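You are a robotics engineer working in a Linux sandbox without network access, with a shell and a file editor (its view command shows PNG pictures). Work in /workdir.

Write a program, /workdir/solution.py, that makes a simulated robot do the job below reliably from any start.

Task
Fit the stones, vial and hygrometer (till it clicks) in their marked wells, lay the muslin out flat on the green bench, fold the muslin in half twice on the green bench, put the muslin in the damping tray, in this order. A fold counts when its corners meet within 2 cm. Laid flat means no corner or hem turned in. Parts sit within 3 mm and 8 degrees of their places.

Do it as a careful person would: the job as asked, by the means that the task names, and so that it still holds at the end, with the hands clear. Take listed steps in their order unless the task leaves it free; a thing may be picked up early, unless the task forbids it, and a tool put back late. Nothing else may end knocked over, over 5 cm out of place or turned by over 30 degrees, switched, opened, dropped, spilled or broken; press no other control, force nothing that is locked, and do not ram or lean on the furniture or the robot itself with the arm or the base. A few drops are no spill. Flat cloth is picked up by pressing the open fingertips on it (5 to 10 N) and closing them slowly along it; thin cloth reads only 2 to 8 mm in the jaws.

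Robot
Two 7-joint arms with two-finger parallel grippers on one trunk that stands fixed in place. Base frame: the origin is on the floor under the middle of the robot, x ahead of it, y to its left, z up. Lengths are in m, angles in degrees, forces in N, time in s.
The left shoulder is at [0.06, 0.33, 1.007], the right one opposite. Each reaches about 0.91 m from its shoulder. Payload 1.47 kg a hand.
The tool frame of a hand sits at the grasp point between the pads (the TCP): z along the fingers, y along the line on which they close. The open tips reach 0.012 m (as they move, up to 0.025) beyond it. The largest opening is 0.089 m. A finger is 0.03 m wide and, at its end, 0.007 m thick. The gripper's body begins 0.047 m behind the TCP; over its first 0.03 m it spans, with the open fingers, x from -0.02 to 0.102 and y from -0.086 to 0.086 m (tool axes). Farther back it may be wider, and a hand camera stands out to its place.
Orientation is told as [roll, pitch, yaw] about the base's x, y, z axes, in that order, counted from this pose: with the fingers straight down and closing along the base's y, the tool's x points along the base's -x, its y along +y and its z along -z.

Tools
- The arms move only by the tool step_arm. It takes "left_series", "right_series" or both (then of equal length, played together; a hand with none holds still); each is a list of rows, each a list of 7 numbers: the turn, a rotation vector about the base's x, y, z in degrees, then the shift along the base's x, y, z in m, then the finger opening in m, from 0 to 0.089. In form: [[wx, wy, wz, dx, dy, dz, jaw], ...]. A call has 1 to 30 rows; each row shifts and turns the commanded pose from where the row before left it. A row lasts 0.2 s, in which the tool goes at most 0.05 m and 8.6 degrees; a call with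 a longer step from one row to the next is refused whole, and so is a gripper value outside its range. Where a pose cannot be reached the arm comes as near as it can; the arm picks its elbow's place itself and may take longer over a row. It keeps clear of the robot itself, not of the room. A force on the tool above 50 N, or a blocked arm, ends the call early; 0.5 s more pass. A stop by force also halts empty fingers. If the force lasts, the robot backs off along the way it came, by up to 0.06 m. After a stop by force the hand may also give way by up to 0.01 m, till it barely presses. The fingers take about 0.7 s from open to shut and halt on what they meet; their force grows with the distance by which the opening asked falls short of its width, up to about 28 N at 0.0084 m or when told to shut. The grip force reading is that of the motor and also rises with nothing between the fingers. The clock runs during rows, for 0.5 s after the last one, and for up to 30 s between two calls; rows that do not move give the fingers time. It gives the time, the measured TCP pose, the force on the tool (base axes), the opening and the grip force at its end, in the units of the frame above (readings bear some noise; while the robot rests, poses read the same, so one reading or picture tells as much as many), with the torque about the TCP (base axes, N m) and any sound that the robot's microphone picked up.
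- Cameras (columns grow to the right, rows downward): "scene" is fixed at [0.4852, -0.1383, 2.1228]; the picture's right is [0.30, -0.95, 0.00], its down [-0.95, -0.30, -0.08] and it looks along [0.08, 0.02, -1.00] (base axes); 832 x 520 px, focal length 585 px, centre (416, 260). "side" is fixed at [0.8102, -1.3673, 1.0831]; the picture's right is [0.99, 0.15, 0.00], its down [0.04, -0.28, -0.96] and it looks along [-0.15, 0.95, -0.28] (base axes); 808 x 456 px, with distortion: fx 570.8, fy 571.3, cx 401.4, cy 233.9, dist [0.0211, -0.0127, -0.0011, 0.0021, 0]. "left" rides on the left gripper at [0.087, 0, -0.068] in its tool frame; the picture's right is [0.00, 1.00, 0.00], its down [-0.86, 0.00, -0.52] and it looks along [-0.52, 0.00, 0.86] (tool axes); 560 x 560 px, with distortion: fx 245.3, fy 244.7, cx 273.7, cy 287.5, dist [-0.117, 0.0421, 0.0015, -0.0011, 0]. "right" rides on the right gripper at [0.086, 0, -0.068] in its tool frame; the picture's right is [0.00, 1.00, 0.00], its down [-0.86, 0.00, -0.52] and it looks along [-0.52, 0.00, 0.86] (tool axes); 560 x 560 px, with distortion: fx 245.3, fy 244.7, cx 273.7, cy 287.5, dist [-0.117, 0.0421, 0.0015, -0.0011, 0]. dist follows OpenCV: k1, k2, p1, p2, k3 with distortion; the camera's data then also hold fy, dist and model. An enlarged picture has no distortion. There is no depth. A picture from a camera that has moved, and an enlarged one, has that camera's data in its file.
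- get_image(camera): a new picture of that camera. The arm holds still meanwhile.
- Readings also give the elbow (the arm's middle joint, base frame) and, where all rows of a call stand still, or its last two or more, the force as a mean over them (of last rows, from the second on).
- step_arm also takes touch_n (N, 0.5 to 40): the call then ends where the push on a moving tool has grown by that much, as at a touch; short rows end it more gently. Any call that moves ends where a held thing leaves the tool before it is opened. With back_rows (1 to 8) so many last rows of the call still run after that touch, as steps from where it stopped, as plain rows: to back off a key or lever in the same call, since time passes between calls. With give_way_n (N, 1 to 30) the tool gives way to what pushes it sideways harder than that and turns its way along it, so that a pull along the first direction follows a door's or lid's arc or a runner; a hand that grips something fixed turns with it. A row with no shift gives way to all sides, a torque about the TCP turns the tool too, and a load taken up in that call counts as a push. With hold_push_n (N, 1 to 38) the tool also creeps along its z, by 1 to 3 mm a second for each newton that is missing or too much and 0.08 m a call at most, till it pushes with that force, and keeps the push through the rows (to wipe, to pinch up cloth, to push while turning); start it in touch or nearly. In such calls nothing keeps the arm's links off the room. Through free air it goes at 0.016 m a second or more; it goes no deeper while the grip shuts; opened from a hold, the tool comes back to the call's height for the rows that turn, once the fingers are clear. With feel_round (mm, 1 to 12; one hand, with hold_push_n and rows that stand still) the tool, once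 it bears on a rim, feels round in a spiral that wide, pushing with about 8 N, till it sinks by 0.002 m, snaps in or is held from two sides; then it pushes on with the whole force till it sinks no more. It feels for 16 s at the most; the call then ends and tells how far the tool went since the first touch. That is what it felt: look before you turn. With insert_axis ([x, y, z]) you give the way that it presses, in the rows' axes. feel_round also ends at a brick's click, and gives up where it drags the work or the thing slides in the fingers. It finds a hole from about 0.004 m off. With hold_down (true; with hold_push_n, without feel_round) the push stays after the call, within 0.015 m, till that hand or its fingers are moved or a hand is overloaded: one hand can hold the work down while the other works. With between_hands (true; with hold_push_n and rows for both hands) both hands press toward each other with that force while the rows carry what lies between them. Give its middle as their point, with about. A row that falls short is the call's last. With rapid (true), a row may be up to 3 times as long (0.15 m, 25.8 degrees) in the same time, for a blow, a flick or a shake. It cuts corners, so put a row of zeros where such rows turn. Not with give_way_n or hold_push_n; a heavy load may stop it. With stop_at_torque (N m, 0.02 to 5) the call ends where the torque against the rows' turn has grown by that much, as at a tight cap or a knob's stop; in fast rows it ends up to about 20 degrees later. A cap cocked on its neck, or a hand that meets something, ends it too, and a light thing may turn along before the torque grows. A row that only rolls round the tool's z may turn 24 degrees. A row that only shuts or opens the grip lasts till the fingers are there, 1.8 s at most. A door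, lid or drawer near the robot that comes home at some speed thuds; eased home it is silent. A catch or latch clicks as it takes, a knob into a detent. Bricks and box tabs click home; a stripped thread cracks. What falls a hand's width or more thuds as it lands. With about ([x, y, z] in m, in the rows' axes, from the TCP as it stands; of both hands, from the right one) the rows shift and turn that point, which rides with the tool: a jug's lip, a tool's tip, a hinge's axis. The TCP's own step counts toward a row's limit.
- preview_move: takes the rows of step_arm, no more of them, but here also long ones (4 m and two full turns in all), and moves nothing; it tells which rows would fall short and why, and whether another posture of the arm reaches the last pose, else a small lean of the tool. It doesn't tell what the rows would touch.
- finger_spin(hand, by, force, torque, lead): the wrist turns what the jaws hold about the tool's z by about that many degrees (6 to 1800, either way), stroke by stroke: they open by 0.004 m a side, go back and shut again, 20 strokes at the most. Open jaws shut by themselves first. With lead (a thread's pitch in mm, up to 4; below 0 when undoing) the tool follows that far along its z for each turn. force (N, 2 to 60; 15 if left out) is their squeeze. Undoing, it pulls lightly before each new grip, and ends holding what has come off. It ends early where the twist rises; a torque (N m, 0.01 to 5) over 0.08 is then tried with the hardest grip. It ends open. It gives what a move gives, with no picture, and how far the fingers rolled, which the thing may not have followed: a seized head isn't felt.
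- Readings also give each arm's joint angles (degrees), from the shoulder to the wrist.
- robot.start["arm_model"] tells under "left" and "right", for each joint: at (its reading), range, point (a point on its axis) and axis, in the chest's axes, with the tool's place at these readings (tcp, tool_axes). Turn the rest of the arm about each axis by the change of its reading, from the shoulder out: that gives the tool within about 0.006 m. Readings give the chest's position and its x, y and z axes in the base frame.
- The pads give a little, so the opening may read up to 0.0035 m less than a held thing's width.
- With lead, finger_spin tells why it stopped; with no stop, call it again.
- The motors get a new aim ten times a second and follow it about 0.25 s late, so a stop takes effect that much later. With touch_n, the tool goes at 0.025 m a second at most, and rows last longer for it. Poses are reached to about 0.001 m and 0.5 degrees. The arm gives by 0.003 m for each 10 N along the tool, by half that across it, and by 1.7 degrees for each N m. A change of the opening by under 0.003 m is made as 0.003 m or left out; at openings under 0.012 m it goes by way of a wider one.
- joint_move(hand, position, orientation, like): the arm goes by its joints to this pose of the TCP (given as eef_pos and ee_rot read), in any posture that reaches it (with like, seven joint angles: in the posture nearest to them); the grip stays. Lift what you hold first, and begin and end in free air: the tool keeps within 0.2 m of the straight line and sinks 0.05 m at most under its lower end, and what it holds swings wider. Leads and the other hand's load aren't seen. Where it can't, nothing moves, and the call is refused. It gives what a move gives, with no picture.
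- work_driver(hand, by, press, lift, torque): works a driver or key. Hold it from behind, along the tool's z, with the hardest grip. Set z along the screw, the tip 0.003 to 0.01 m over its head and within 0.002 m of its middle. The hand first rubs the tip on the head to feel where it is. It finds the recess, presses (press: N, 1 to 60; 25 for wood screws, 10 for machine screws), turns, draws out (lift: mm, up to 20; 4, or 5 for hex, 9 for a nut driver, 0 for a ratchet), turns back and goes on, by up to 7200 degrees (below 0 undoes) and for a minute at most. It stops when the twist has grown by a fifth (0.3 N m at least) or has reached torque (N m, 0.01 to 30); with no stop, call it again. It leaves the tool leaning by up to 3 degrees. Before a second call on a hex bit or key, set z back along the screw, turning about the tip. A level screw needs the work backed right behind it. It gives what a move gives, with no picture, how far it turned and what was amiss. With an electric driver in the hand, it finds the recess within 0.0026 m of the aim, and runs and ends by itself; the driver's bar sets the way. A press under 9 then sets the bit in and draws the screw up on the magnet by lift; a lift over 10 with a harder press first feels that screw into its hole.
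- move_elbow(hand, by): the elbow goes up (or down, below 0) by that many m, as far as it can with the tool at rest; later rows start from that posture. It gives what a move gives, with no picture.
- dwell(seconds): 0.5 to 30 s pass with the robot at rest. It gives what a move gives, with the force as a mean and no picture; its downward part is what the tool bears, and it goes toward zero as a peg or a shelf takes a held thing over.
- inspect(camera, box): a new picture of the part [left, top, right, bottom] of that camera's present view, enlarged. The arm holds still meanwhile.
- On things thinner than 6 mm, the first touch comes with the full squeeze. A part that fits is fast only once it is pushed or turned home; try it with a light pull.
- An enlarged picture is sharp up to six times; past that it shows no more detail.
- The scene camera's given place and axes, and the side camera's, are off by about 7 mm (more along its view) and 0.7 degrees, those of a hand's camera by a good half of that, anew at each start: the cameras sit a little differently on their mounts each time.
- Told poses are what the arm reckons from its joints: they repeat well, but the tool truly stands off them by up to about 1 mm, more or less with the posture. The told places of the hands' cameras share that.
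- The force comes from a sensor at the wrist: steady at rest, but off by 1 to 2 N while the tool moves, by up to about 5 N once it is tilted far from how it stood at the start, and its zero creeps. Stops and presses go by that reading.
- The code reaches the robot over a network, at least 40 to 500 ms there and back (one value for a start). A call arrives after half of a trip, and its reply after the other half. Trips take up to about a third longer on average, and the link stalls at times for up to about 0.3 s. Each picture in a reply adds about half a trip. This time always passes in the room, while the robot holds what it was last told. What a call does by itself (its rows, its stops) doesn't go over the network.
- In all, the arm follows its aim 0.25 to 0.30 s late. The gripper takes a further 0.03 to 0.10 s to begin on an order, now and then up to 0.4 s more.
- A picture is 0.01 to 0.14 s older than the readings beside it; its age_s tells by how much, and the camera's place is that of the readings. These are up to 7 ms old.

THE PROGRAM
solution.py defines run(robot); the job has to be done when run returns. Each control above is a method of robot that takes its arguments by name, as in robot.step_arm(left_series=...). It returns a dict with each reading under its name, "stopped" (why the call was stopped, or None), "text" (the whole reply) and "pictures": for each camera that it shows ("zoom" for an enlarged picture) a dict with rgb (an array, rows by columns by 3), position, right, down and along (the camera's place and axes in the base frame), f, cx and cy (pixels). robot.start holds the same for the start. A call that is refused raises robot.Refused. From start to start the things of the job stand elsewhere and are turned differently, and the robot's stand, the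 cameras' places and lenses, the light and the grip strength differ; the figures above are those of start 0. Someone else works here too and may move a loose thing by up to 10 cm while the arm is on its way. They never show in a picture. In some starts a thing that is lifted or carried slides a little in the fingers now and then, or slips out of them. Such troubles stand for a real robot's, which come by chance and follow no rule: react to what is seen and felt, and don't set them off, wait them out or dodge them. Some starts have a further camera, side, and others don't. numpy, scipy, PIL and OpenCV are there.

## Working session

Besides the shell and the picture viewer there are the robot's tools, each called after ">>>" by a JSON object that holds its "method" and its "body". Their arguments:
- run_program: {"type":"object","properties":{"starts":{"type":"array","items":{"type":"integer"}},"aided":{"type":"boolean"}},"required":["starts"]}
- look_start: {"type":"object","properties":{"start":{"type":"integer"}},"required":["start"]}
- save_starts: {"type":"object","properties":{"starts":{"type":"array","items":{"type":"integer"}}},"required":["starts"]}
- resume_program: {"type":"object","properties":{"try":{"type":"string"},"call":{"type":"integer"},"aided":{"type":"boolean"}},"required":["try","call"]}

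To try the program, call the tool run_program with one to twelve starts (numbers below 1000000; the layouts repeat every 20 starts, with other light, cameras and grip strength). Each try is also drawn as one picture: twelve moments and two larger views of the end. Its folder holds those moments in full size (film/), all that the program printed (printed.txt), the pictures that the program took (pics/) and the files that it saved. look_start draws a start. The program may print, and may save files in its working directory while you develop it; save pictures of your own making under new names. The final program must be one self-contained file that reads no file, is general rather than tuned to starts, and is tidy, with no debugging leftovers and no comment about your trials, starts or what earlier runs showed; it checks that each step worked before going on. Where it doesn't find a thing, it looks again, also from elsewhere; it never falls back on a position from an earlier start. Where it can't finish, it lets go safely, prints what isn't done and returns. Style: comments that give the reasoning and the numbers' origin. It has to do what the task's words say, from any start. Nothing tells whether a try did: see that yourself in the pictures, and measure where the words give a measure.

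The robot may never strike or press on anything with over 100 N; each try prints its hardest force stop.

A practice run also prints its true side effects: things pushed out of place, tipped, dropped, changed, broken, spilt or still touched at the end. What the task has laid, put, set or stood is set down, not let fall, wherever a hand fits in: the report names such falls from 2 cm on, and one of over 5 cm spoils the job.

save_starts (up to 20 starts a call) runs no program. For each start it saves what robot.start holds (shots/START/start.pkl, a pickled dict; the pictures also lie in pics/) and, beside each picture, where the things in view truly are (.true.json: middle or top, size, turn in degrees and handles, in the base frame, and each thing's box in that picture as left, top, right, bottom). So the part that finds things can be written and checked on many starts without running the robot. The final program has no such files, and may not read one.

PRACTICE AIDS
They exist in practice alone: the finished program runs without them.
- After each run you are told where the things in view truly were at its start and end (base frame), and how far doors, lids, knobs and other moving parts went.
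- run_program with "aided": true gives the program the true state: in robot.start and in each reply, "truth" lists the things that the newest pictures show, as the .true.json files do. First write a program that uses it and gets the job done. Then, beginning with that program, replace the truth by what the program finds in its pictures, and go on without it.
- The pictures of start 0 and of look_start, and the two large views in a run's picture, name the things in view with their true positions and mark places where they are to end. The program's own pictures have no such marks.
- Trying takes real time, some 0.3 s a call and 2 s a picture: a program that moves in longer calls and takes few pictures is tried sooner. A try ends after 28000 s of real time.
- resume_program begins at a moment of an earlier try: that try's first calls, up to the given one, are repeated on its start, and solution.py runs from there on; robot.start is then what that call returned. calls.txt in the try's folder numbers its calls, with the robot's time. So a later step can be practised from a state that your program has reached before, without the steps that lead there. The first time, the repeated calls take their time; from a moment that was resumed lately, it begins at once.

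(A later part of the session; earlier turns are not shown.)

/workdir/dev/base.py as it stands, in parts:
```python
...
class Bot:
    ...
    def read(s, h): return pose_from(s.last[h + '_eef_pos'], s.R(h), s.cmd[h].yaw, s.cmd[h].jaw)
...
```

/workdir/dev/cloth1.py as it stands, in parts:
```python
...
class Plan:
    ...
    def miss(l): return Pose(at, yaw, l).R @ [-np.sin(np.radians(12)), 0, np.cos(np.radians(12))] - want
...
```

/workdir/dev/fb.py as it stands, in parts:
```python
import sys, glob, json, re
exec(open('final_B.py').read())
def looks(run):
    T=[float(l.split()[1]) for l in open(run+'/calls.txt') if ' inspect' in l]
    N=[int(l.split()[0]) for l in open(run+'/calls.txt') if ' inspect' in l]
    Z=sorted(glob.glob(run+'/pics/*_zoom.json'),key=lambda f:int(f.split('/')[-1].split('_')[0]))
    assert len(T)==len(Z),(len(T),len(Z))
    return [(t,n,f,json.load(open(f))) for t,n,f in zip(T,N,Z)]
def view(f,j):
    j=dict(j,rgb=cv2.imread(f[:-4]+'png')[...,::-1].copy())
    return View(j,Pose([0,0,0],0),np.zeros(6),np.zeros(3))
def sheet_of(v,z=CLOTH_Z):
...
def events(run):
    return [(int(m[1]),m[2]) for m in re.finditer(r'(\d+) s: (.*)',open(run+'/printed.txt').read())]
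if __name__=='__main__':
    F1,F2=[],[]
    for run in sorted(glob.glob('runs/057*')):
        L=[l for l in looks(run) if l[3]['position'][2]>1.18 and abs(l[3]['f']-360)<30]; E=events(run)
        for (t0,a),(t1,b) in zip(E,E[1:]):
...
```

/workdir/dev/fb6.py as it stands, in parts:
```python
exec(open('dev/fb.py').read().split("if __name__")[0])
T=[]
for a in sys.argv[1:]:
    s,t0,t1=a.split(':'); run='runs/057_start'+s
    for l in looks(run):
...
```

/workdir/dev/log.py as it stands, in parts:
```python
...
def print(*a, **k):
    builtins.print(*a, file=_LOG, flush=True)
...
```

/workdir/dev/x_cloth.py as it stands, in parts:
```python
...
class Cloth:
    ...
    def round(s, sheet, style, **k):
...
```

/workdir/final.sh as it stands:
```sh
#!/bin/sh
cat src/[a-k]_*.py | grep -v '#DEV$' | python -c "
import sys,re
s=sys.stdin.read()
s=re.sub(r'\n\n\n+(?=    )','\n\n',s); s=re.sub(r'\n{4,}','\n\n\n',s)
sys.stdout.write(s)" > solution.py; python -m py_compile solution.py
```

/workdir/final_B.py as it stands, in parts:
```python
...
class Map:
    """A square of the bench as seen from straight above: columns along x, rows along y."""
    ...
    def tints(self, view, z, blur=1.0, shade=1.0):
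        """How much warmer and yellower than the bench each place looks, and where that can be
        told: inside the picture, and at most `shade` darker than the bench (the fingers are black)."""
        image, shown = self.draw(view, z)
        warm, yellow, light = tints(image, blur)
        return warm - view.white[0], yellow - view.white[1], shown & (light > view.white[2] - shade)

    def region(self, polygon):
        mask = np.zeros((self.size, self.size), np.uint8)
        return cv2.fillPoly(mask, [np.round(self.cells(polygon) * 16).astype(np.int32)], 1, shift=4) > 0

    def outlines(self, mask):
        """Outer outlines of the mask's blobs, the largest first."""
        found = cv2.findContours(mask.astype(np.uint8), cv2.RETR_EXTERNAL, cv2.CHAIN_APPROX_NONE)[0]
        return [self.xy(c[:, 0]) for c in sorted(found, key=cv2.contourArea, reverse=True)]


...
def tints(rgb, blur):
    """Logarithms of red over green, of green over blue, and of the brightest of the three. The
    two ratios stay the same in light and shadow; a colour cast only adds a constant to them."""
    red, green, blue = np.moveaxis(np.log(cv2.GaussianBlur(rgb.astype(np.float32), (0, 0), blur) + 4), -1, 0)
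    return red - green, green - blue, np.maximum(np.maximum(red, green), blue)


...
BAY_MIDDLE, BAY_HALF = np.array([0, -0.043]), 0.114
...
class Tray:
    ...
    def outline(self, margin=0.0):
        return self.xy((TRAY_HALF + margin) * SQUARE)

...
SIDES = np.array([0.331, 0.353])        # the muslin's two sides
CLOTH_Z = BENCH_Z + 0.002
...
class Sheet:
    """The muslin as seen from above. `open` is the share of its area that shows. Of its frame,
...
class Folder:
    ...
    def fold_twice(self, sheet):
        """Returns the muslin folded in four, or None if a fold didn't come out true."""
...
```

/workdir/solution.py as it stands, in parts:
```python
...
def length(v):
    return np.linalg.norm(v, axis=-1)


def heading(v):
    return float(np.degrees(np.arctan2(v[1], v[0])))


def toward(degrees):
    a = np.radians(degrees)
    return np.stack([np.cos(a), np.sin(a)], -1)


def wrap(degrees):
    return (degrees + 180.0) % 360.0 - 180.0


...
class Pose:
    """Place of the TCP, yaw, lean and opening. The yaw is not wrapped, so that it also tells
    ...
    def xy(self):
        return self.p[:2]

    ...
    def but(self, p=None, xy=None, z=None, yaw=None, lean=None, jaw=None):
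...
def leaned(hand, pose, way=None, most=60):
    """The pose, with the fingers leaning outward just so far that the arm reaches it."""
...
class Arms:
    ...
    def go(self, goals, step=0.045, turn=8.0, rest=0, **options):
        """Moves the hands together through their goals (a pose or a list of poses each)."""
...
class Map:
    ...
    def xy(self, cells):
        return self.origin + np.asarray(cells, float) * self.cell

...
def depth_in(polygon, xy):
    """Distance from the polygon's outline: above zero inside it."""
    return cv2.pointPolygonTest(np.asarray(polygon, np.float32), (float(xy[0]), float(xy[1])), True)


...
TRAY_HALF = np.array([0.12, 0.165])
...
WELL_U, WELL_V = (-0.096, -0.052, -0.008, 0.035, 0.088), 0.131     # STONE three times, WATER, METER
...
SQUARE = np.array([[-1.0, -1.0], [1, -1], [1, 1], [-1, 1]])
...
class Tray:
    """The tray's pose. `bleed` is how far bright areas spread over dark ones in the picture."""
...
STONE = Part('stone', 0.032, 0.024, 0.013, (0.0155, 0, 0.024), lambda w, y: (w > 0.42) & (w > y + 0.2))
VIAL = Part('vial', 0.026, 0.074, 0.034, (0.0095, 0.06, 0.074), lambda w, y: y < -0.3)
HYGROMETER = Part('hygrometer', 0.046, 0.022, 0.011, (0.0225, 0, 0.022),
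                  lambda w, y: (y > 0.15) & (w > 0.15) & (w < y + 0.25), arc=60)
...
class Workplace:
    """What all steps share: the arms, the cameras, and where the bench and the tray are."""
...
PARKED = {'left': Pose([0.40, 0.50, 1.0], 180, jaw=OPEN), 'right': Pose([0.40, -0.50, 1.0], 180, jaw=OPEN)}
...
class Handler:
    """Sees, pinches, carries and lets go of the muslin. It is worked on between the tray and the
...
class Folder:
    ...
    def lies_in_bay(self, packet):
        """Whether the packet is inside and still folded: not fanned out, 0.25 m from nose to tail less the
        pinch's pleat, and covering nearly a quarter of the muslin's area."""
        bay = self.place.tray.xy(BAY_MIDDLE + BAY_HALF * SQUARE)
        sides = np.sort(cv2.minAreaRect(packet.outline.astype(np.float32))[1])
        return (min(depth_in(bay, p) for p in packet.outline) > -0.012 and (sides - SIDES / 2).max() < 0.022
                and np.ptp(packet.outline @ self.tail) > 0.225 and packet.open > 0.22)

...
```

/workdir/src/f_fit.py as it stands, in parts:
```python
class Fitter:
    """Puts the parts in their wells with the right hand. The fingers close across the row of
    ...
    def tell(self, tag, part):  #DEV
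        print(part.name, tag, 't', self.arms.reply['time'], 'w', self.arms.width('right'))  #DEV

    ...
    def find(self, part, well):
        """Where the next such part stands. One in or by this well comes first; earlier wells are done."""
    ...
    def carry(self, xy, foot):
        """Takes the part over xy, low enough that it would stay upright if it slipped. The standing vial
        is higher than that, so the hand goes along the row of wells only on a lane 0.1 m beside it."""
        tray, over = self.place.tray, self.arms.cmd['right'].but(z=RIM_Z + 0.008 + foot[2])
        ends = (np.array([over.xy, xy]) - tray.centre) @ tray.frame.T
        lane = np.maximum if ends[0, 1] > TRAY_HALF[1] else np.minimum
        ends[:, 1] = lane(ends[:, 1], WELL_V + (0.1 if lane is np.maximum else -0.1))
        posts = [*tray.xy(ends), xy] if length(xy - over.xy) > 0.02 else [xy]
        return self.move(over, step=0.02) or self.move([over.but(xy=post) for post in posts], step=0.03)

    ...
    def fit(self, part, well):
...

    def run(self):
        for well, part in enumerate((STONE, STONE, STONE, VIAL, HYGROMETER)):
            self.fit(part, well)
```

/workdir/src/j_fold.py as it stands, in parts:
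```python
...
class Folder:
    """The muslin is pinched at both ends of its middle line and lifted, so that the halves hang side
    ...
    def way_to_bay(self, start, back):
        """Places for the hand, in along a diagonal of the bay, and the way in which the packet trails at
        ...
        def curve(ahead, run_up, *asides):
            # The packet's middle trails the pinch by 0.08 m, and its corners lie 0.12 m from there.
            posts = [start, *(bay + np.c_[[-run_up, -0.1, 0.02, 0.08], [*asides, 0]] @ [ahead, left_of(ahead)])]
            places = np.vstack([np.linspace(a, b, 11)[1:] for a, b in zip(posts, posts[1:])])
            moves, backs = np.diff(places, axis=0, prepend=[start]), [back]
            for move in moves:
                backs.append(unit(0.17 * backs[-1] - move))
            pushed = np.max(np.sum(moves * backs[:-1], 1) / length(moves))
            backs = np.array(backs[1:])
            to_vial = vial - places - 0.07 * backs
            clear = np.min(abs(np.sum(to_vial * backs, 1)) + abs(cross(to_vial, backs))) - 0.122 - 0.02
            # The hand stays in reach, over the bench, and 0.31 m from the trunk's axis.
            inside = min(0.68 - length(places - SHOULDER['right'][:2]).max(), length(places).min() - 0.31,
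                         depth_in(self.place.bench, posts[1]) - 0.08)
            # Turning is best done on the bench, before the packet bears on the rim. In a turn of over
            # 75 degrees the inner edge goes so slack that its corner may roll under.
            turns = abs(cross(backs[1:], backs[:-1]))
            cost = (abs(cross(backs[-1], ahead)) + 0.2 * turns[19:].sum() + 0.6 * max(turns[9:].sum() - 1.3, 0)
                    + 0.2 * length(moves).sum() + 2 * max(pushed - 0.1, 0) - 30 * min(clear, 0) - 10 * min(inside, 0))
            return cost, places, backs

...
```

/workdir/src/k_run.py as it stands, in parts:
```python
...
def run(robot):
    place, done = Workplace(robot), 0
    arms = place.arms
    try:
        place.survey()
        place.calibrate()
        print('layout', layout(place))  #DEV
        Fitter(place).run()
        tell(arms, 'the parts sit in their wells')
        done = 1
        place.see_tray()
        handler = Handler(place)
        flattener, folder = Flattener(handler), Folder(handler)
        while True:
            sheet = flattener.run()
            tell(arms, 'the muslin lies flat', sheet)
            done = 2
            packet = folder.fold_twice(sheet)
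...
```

View /workdir/v/tow.png

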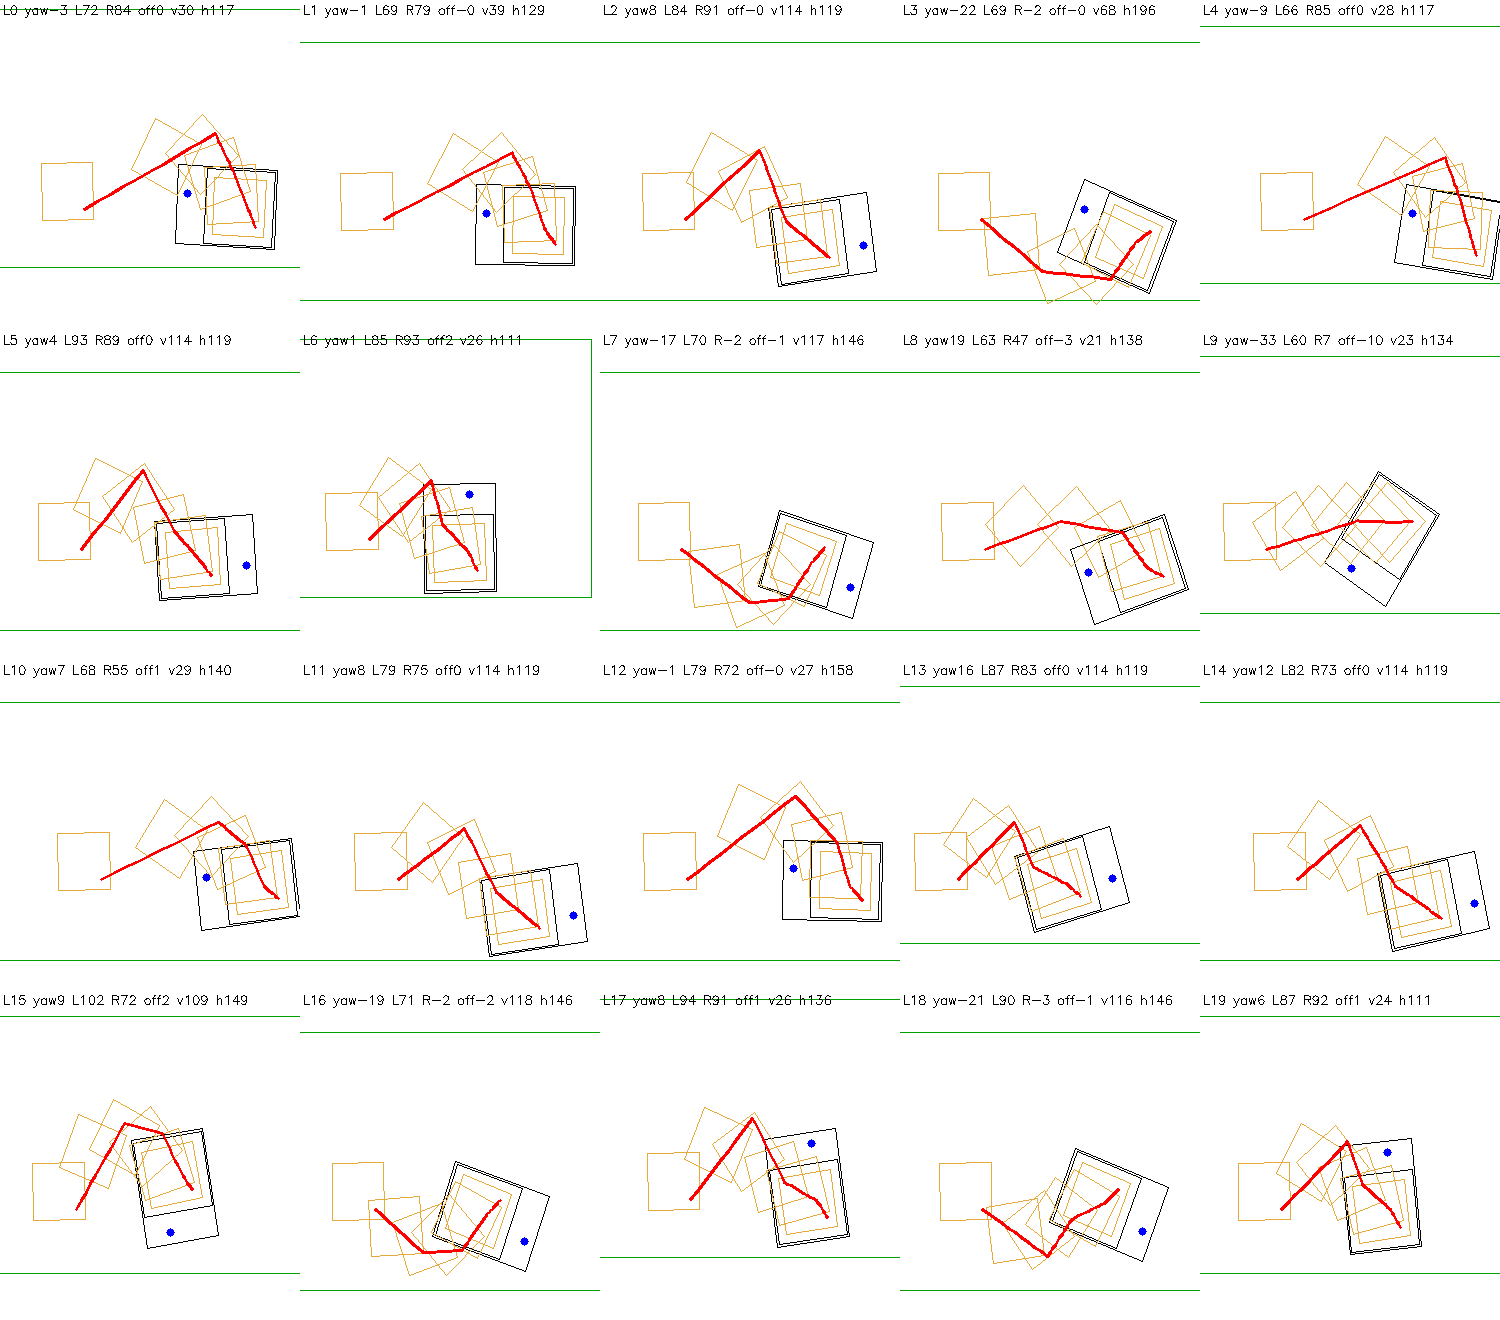

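```bash
cd /workdir; python - <<'E'
def sub(f,a,b):
    s=open(f).read(); assert s.count(a)==1,(f,a,s.count(a)); open(f,'w').write(s.replace(a,b))
def between(f,a,z,b):
    s=open(f).read(); i=s.index(a); j=s.index(z,i); open(f,'w').write(s[:i]+b+s[j:])
J='src/j_fold.py'
sub(J,"turns[9:].sum() - 1.3,","turns[9:].sum() - 1.4,"); sub(J,"# 75 degrees the inner","# 80 degrees the inner")
sub(J,"depth_in(self.place.bench, posts[1]) - 0.08)","min(depth_in(self.place.bench, post) for post in posts[1:3]) - 0.08)")
F='src/f_fit.py'
between(F,"        lane = np.maximum if","        posts = [*tray.xy(ends)","""        beyond = ends[0, 1] > TRAY_HALF[1]
        ends[:, 1] = np.maximum(ends[:, 1], WELL_V + 0.1) if beyond else np.minimum(ends[:, 1], WELL_V - 0.1)
""")
s=open(F).read(); i=s.index("    def run(self):"); open(F,'w').write(s[:i]+'''    def run(self):
        """Fits all the parts. Returns whether the vial, which the hand has to pass closely, still stands."""
        for well, part in enumerate((STONE, STONE, STONE, VIAL, HYGROMETER)):
            self.fit(part, well)
        try:
            return length(self.find(VIAL, 3) - self.place.tray.well(3)) < 0.008
        except Failed:
            return False
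''')
sub('src/k_run.py',"""        Fitter(place).run()
        tell(arms, 'the parts sit in their wells')
""","""        seated = Fitter(place).run()
        tell(arms, 'the parts sit in their wells' if seated else 'Not done: the vial is no longer seen upright in its well')
""")
E
./final.sh; python dev/tow.py solution.py | cut -c1-70 | sed -n '1p;4p;5p;8p;10p;12p;17p;19p'
cat > dev/q1.py <<'E'
def run(robot):
    import types, builtins
    place = Workplace(robot); arms = place.arms
    arms.go({'left': PARKED['left']})
    for x, y, yaw in ((0.383, -0.423, -22), (0.39, -0.42, 163)):
        place.tray = Tray(x, y, yaw); place.bench = np.array([0.58, -0.18]) + SQUARE * [0.39, 0.59]
        h = Handler(place); F = Folder(h)
        start, back = np.array([h.near + 0.135, h.middle - 0.072]), toward(46)
        pose = Pose([*start, 0.85], 136)
        arms.go({'right': [arms.cmd['right'].but(z=1.0), pose.but(z=0.95), pose]})
        places, backs = F.way_to_bay(start, back)
        st = [leaned('right', Pose([*xy, 0.845], pose.yaw + wrap(heading(t) - heading(back)))) for xy, t in zip(places, backs)]
        for k in range(0, 40, 8):
            s = arms.go({'right': st[k:k + 8]}, step=0.03)
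            builtins.print(s, arms.reply['time'], st[k + 7].p.round(2), ((arms.pose('right').p - st[k + 7].p) * 1e3).round(), np.round(arms.reply['right_joint angles']))
            r = robot.preview_move(right_series=[[0, 0, 0, 0, 0, -0.03, 0]]); builtins.print('    ', r['text'][:110].replace('\n', ' '))
E
cat buildx.sh; ./buildx.sh dev/q1.py
```

```text
L0 yaw-3 L81 R76 off0 v29 h158 turn 76 minx 0.41 len 0.84 0.3s [ 81.  
L3 yaw-22 L54 R-2 off-1 v57 h190 turn 61 minx 0.27 len 0.67 0.6s [ 6. 
L4 yaw-9 L75 R77 off1 v29 h158 turn 76 minx 0.33 len 0.86 0.6s [ 75.  
L7 yaw-17 L70 R-2 off-1 v117 h146 turn 64 minx 0.27 len 0.61 0.6s [ 8.
L9 yaw-33 L60 R7 off-10 v23 h134 turn 15 minx 0.44 len 0.50 0.7s [60. 
L11 yaw8 L79 R75 off0 v114 h119 turn 51 minx 0.29 len 0.67 0.4s [ 79. 
L16 yaw-19 L70 R18 off-1 v117 h146 turn 78 minx 0.31 len 0.55 0.7s [-1
L18 yaw-21 L90 R-3 off-1 v116 h146 turn 59 minx 0.29 len 0.58 0.7s [11
#!/bin/sh
cat dev/log.py src/[a-j]_*.py dev/report.py dev/x_common.py dev/y_common.py $1 > solution.py; python -m py_compile solution.py
```

>>> {"method": "run_program", "body": {"starts": [7], "aided": true}}

```text
start 7: the program ran to its end; ended at 44 s after 24 calls; force stops 0; side effects: none; picture: runs/058_start7/film.png
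truly, at the start (base frame, m): damping tray middle [0.39, -0.42, 0.745], turned 163.0 degrees; clay stone middle [0.475, -0.331, 0.749], turned -17.0 degrees; clay stone middle [0.455, -0.396, 0.749], turned -17.0 degrees; clay stone middle [0.435, -0.461, 0.749], turned -17.0 degrees; water vial middle [0.337, -0.404, 0.774], turned -17.0 degrees; hygrometer middle [0.367, -0.308, 0.748], turned 163.0 degrees; muslin middle [0.6, 0.27, 0.755], its own corners [[0.639, 0.279, 0.731], [0.686, 0.296, 0.753], [0.534, 0.265, 0.779], [0.457, 0.288, 0.731]], 16% lying open; green bench top [0.58, -0.18, 0.73], turned -90.0 degrees; damper top [0.403, -0.379, 0.737], turned 163.0 degrees
truly, at the end (base frame, m): damping tray middle [0.39, -0.42, 0.745], turned 163.0 degrees; clay stone middle [0.475, -0.331, 0.749], turned -17.0 degrees; clay stone middle [0.455, -0.396, 0.749], turned -17.0 degrees; clay stone middle [0.435, -0.461, 0.749], turned -17.0 degrees; water vial middle [0.337, -0.404, 0.774], turned -17.0 degrees; hygrometer middle [0.367, -0.308, 0.748], turned 163.0 degrees; muslin middle [0.6, 0.27, 0.755], its own corners [[0.639, 0.279, 0.731], [0.686, 0.296, 0.753], [0.534, 0.265, 0.779], [0.457, 0.288, 0.731]], 16% lying open; green bench top [0.58, -0.18, 0.73], turned -90.0 degrees; damper top [0.403, -0.379, 0.737], turned 163.0 degrees; filter flannel middle [0.675, -0.653, 0.75], its own corners [[0.663, -0.658, 0.731], [0.598, -0.74, 0.74], [0.628, -0.741, 0.771], [0.797, -0.591, 0.731]], 26% lying open
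None 16.4 [ 0.31 -0.13  0.84] [-2. -1. -1.] [ 62. -20. -26. 158. -13.  41.  87.]
     every row is in reach
None 18.8 [ 0.27 -0.31  0.84] [-2. -1. -1.] [ 38. -55. -39. 174. -36.  60.  53.]
     every row is in reach
None 21.3 [ 0.31 -0.43  0.84] [-1. -1. -0.] [ 33. -53. -60. 163. -51.  63.  17.]
     every row is in reach
None 23.8 [ 0.36 -0.5   0.84] [-1. -1. -0.] [ 48. -46. -76. 147. -53.  61.  -4.]
     every row is in reach
None 26.3 [ 0.4  -0.54  0.84] [-1.  0. -1.] [ 58. -46. -85. 138. -55.  62. -13.]
     every row is in reach
None 34.2 [ 0.31 -0.15  0.84] [-2. -0.  0.] [ 63. -25. -29. 160. -18.  42.  87.]
     every row is in reach
None 36.7 [ 0.28 -0.28  0.84] [-2. -0.  0.] [ 45. -50. -37. 172. -34.  56.  62.]
     every row is in reach
None 39.1 [ 0.33 -0.36  0.84] [-1. -0.  0.] [ 44. -46. -55. 163. -45.  57.  28.]
     every row is in reach
None 41.6 [ 0.4  -0.41  0.84] [-2. -1.  0.] [ 61. -39. -75. 147. -48.  56.   2.]
     every row is in reach
None 44.1 [ 0.44 -0.45  0.84] [-2. -1.  1.] [ 70. -38. -85. 138. -48.  56.  -9.]
     every row is in reach
```

```bash
cd /workdir; ./final.sh; cat > dev/fb7.py <<'E'
exec(open('dev/fb.py').read().split("if __name__")[0].replace('final_B.py','solution.py'))
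import types
# verdicts of the new tests on the pictures of the last batch
for run in sorted(glob.glob('runs/057*')):
    L=[l for l in looks(run) if l[3]['position'][2]>1.18 and abs(l[3]['f']-360)<30]; E=events(run); out=[]
    for (t0,a),(t1,b) in zip(E,E[1:]):
        if 'flat' not in a: continue
        S=[sheet_of(view(*l[2:])) for l in L if t0+5<l[0]<t1+1]
        F=Folder(types.SimpleNamespace(arms=None,place=None)); it=iter(S); seen=[]
        def fold(*a,**k):
            s=next(it,None); seen.append(s); return s if s is None or len(seen)==1 or s.open<.37 else None
        F.fold=fold; r=F.fold_twice(None)
        out.append('strip-rej' if len(seen)==1 else 'strip-ok' if seen[1] is None else 'miss(%.0f,%.0f)'%((S[0].size-S[1].size).max()*1e3,(S[1].size-S[0].size).max()*1e3) if seen[1].open>.37 else 'PACKET' if r else 'packet-rej')
    print(run[-3:],out)
# tray test
for s,t,tr,tail in (('400',1767,(.473,-.455,-3),42),('403',1644,(.383,-.423,-22),23),('403',2239,(.383,-.423,-22),23),('407',677,(.39,-.42,163),28),('407',2995,(.39,-.42,163),28),('408',1675,(.374,-.465,19),64),('409',2730,(.467,-.307,57),102),('411',1003,(.342,-.477,-172),53)):
    l=min(looks('runs/057_start'+s),key=lambda l:abs(l[0]-t)); v=view(*l[2:]); tray=Tray(*tr); c=tray.xy(BAY_MIDDLE)
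    plan=Map(c,0.13,0.001); w,y,_=plan.tints(v,CLOTH_Z+0.01,1.2,shade=99); y0=y[110:150,110:150].mean()
    m=(y>y0-0.07)&plan.region(tray.xy(BAY_MIDDLE+0.108*SQUARE)); m=cv2.morphologyEx(m.astype(np.uint8),cv2.MORPH_OPEN,np.ones((5,5),np.uint8))
    p=Sheet(plan.outlines(m)[0]); F=Folder(types.SimpleNamespace(arms=None,place=types.SimpleNamespace(tray=tray))); F.tail=toward(tail)
    print(s,t,F.lies_in_bay(p),'open %.3f'%p.open,((np.sort(cv2.minAreaRect(p.outline.astype(np.float32))[1])-SIDES/2)*1e3).round(),np.ptp(p.outline@F.tail).round(3))
E
python dev/fb7.py; grep -h "LOOK.*tray t" runs/055*/log.txt | cut -c1-120
```

```text
400 ['miss(36,9)', 'strip-ok', 'packet-rej', 'PACKET']
401 ['packet-rej', 'strip-ok', 'strip-ok', 'miss(18,3)']
402 ['packet-rej', 'strip-ok', 'packet-rej', 'strip-ok']
403 ['packet-rej', 'strip-ok', 'PACKET', 'PACKET', 'strip-ok']
404 ['PACKET', 'PACKET']
405 ['strip-ok', 'miss(43,5)', 'miss(43,4)', 'strip-ok']
406 ['miss(36,3)', 'strip-ok']
407 ['PACKET', 'strip-ok', 'strip-ok', 'PACKET']
408 ['miss(32,1)', 'strip-ok', 'strip-ok', 'PACKET']
409 ['miss(39,5)', 'PACKET']
410 ['packet-rej', 'strip-ok', 'miss(47,3)', 'packet-rej']
411 ['strip-ok', 'PACKET']
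400 1767 True open 0.248 [8. 4.] 0.231
403 1644 False open 0.218 [ 3. -3.] 0.225
403 2239 False open 0.218 [ 5. -2.] 0.226
407 677 True open 0.222 [ 4. -3.] 0.229
407 2995 False open 0.185 [ 7. -4.] 0.224
408 1675 True open 0.246 [5. 3.] 0.228
409 2730 True open 0.254 [6. 2.] 0.233
411 1003 True open 0.254 [5. 6.] 0.23
LOOK 36 tray t1476 a0.24 0.26 size [159, 168, 169, 182] gaps [1, 5, 1, 5] skew [6, 2, 1, 3] dent 2 z 17 true [8, 9, 10, 
LOOK 21 tray t902 a0.25 0.26 size [158, 173, 168, 183] gaps [3, 2, 7, 2] skew [11, 1, 5, 2] dent 1 z 12 true [2, 6, 8, 9
LOOK 9 tray t520 a0.18 0.2 size [215, 81, 226, 111] gaps [11, 52, 0, 0] skew [90, 90, 45, 90] dent 34 z 10 true [4, 8, 8
LOOK 9 tray t583 a0.25 0.26 size [161, 168, 167, 184] gaps [6, 1, 3, 0] skew [1, 4, 2, 1] dent 2 z 13 true [2, 5, 6, 7, 
LOOK 15 tray t697 a0.25 0.26 size [160, 174, 168, 179] gaps [4, 6, 5, 5] skew [13, 14, 3, 1] dent 2 z 24 true [6, 8, 11,
LOOK 13 tray t693 a0.24 0.26 size [159, 167, 170, 179] gaps [1, 2, 1, 4] skew [6, 4, 4, 3] dent 2 z 12 true [5, 5, 5, 6,
LOOK 23 tray t1261 a0.25 0.26 size [158, 171, 169, 183] gaps [4, 6, 4, 6] skew [9, 1, 1, 3] dent 2 z 11 true [5, 6, 6, 7
```

```bash
cd /workdir; grep -n "def lies_in_bay" -A32 src/j_fold.py; grep -n "PATIENCE" src/*.py; grep -n "0.012" src/j_fold.py; grep -n "def carry" -A40 src/*.py | head -70
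```

```text
163:    def lies_in_bay(self, packet):
164-        """Whether the packet is inside and still folded: not fanned out, 0.25 m from nose to tail less the
165-        pinch's pleat, and covering nearly a quarter of the muslin's area."""
166-        bay = self.place.tray.xy(BAY_MIDDLE + BAY_HALF * SQUARE)
167-        sides = np.sort(cv2.minAreaRect(packet.outline.astype(np.float32))[1])
168-        return (min(depth_in(bay, p) for p in packet.outline) > -0.012 and (sides - SIDES / 2).max() < 0.022
169-                and np.ptp(packet.outline @ self.tail) > 0.225 and packet.open > 0.22)
170-
171-    def stow(self, packet):
172-        """Takes the packet by its nose, the corner where the folds meet, and tows it over the bench and
173-        the rim into the bay. If it hung free, its layers would fan out."""
174-        handler, arms = self.handler, self.arms
175-        self.place.see_tray()
176-        for _ in range(3):
177-            nose, _, tail, _ = np.roll(packet.frame, -np.argmin(packet.frame.sum(1)), 0)
178-            back = unit(tail - nose)
179-            # The outer finger lands on the bench, 3 mm lower than the inner one, and so gathers all layers.
180-            pinch = Pinch('right', nose + 0.02 * back, back, 0.05, lean=4 * back)
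181-            if not handler.arrange([pinch]):
182-                return False
183-            pinch.yaw = heading(back) + 90
184-            if handler.pinch([pinch], packet, (TWO_LAYERS[0], OPEN)):
185-                break
186-            packet = handler.look()
187-        else:
188-            return False
189-        pose = arms.cmd['right']
190-        places, backs = self.way_to_bay(pose.xy, back)
191-        # The fingertips go 0.06 m over the bench, and sink once the nose has crossed the rim.
192-        heights = BENCH_Z + tip_length(0) + np.interp(length(places - places[-1]), [0, 0.05, 0.18], [0.022, 0.04, 0.06])
193-        stations = [{'right': Pose([*xy, z], pose.yaw + wrap(heading(trail) - heading(back)))}
194-                    for xy, z, trail in zip(places, heights, backs)]
195-        if not handler.carry([{'right': pose.but(z=heights[0])}] + stations, step=0.016):
src/i_flatten.py:5:PATIENCE = 3000                 # seconds, after which the muslin is given up
src/i_flatten.py:6:PATIENCE = 1400  #DEV
src/i_flatten.py:283:        while self.arms.reply['time'] < PATIENCE:
105:            if (size - sheet.size).max() > slack or (sheet.size - size).max() > 0.012:
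115:        strip = self.fold(sheet, self.take_sheet, slack=0.012)
127:        true = -0.01 < excess.min() and excess.max() < 0.013 and gap < 0.012
168:        return (min(depth_in(bay, p) for p in packet.outline) > -0.012 and (sides - SIDES / 2).max() < 0.022
src/f_fit.py:73:    def carry(self, xy, foot):
src/f_fit.py-74-        """Takes the part over xy, low enough that it would stay upright if it slipped. The standing vial
src/f_fit.py-75-        is higher than that, so the hand goes along the row of wells only on a lane 0.1 m beside it."""
src/f_fit.py-76-        tray, over = self.place.tray, self.arms.cmd['right'].but(z=RIM_Z + 0.008 + foot[2])
src/f_fit.py-77-        ends = (np.array([over.xy, xy]) - tray.centre) @ tray.frame.T
src/f_fit.py-78-        beyond = ends[0, 1] > TRAY_HALF[1]
src/f_fit.py-79-        ends[:, 1] = np.maximum(ends[:, 1], WELL_V + 0.1) if beyond else np.minimum(ends[:, 1], WELL_V - 0.1)
src/f_fit.py-80-        posts = [*tray.xy(ends), xy] if length(xy - over.xy) > 0.02 else [xy]
src/f_fit.py-81-        return self.move(over, step=0.02) or self.move([over.but(xy=post) for post in posts], step=0.03)
src/f_fit.py-82-
src/f_fit.py-83-    def insert(self, part, well, foot):
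src/f_fit.py-84-        """Lowers the held part into the well. Returns whether it sank in."""
src/f_fit.py-85-        arms, place = self.arms, self.place
src/f_fit.py-86-        for _ in range(3):
src/f_fit.py-87-            target = place.tray.well(well)
src/f_fit.py-88-            if self.carry(target, foot) or not self.holds(part):
src/f_fit.py-89-                print('LOST', part.name)  #DEV
src/f_fit.py-90-                return False
src/f_fit.py-91-            self.tell('over', part)  #DEV
src/f_fit.py-92-            place.track_tray(self.eyes.look('right'))
src/f_fit.py-93-            if length(place.tray.well(well) - target) < 0.005:
src/f_fit.py-94-                break
src/f_fit.py-95-        over = STRIP_Z + 0.002 + foot[2]
src/f_fit.py-96-        if self.move(arms.cmd['right'].but(z=over + 0.002), step=0.005, touch_n=4):
src/f_fit.py-97-            return False
src/f_fit.py-98-        place.tray = place.tray.fitted(self.eyes.look('right')) or place.tray
src/f_fit.py-99-        print('   well moved', ((place.tray.well(well) - target) * 1e3).round(1))  #DEV
src/f_fit.py-100-        # The well has 0.5 mm of play, and the aim is good to about 1 mm. Each miss makes the places
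src/f_fit.py-101-        # round it less likely. A part that is pressed hard on the rim or dragged over it tips
src/f_fit.py-102-        # between the pads, so it is lowered slowly and lifted again for each new try.
src/f_fit.py-103-        places = Map(place.tray.well(well), 0.003, 0.0001).places.reshape(-1, 2)
src/f_fit.py-104-        chance = np.exp(-(length(places - place.tray.well(well)) / 0.0014) ** 2)
src/f_fit.py-105-        for _ in range(20):
src/f_fit.py-106-            self.move(arms.cmd['right'].but(z=over))
src/f_fit.py-107-            arms.settle('right', places[np.argmax(chance)], foot)
src/f_fit.py-108-            m0, f0 = np.array(arms.reply['right_moment']), arms.force('right')  #DEV
src/f_fit.py-109-            if not arms.touch_down('right', over - 0.005, force=2.5, step=0.0005):
src/f_fit.py-110-                arms.touch_down('right', BAY_Z - 0.004 + foot[2], force=4, step=0.002)
src/f_fit.py-111-            touched = arms.point('right', foot)
src/f_fit.py-112-            F = toward(arms.cmd['right'].yaw + np.array([0, 90])).T  #DEV
src/f_fit.py-113-            self.tell('touch %.4f %s' % (touched[2], ((touched[:2] - place.tray.well(well)) @ F * 1e3).round(1)), part)  #DEV
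--
src/h_cloth.py:204:    def carry(self, stations, **options):
src/h_cloth.py-205-        """Moves through the stations (a pose for each hand). If the cloth slips from a hand or an
src/h_cloth.py-206-        arm is stopped, what is still held is set down in the middle. Returns whether all went well."""
src/h_cloth.py-207-        arms, pinches = self.arms, self.holding
src/h_cloth.py-208-        stopped = arms.go({p.hand: [leaned(p.hand, each[p.hand]) for each in stations] for p in pinches}, **options)
src/h_cloth.py-209-        if not stopped and all(arms.width(p.hand) > 0.0005 for p in pinches):
src/h_cloth.py-210-            return True
src/h_cloth.py-211-        print('   LOST', stopped, [arms.width(p.hand) for p in pinches])  #DEV
src/h_cloth.py-212-        middle = np.mean([arms.cmd[p.hand].xy for p in pinches], 0)
src/h_cloth.py-213-        over = {p.hand: arms.cmd[p.hand].but(xy=arms.cmd[p.hand].xy - middle + [0.5, self.middle], lean=(0, 0),
src/h_cloth.py-214-                                             z=max(arms.cmd[p.hand].z, 1.0)) for p in pinches}
src/h_cloth.py-215-        arms.go({hand: [arms.cmd[hand].but(z=pose.z), leaned(hand, pose), leaned(hand, pose.but(z=0.78))]
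src/h_cloth.py-216-                 for hand, pose in over.items()}, step=0.03)
src/h_cloth.py-217-        self.let_go()
src/h_cloth.py-218-        self.expected = None
src/h_cloth.py-219-        return False
src/h_cloth.py-220-
src/h_cloth.py-221-    def let_go(self, smooth=False, then=None):
src/h_cloth.py-222-        """Opens as the pinch closed, backward. To smooth, the fingertips press meanwhile and so
src/h_cloth.py-223-        spread the pleat, whose crease would stay otherwise; `then` is a last stroke for each hand."""
src/h_cloth.py-224-        arms, paths, pinches, self.holding = self.arms, {}, self.holding, []
src/h_cloth.py-225-        if not pinches:
src/h_cloth.py-226-            return
src/h_cloth.py-227-        for pinch in pinches:
src/h_cloth.py-228-            if smooth:
src/h_cloth.py-229-                arms.touch_down(pinch.hand, pinch.floor + 0.015, force=2.5)
src/h_cloth.py-230-            pose = arms.cmd[pinch.hand]
src/h_cloth.py-231-            back = -pinch.way_now(pose) * pinch.draw / 2
```

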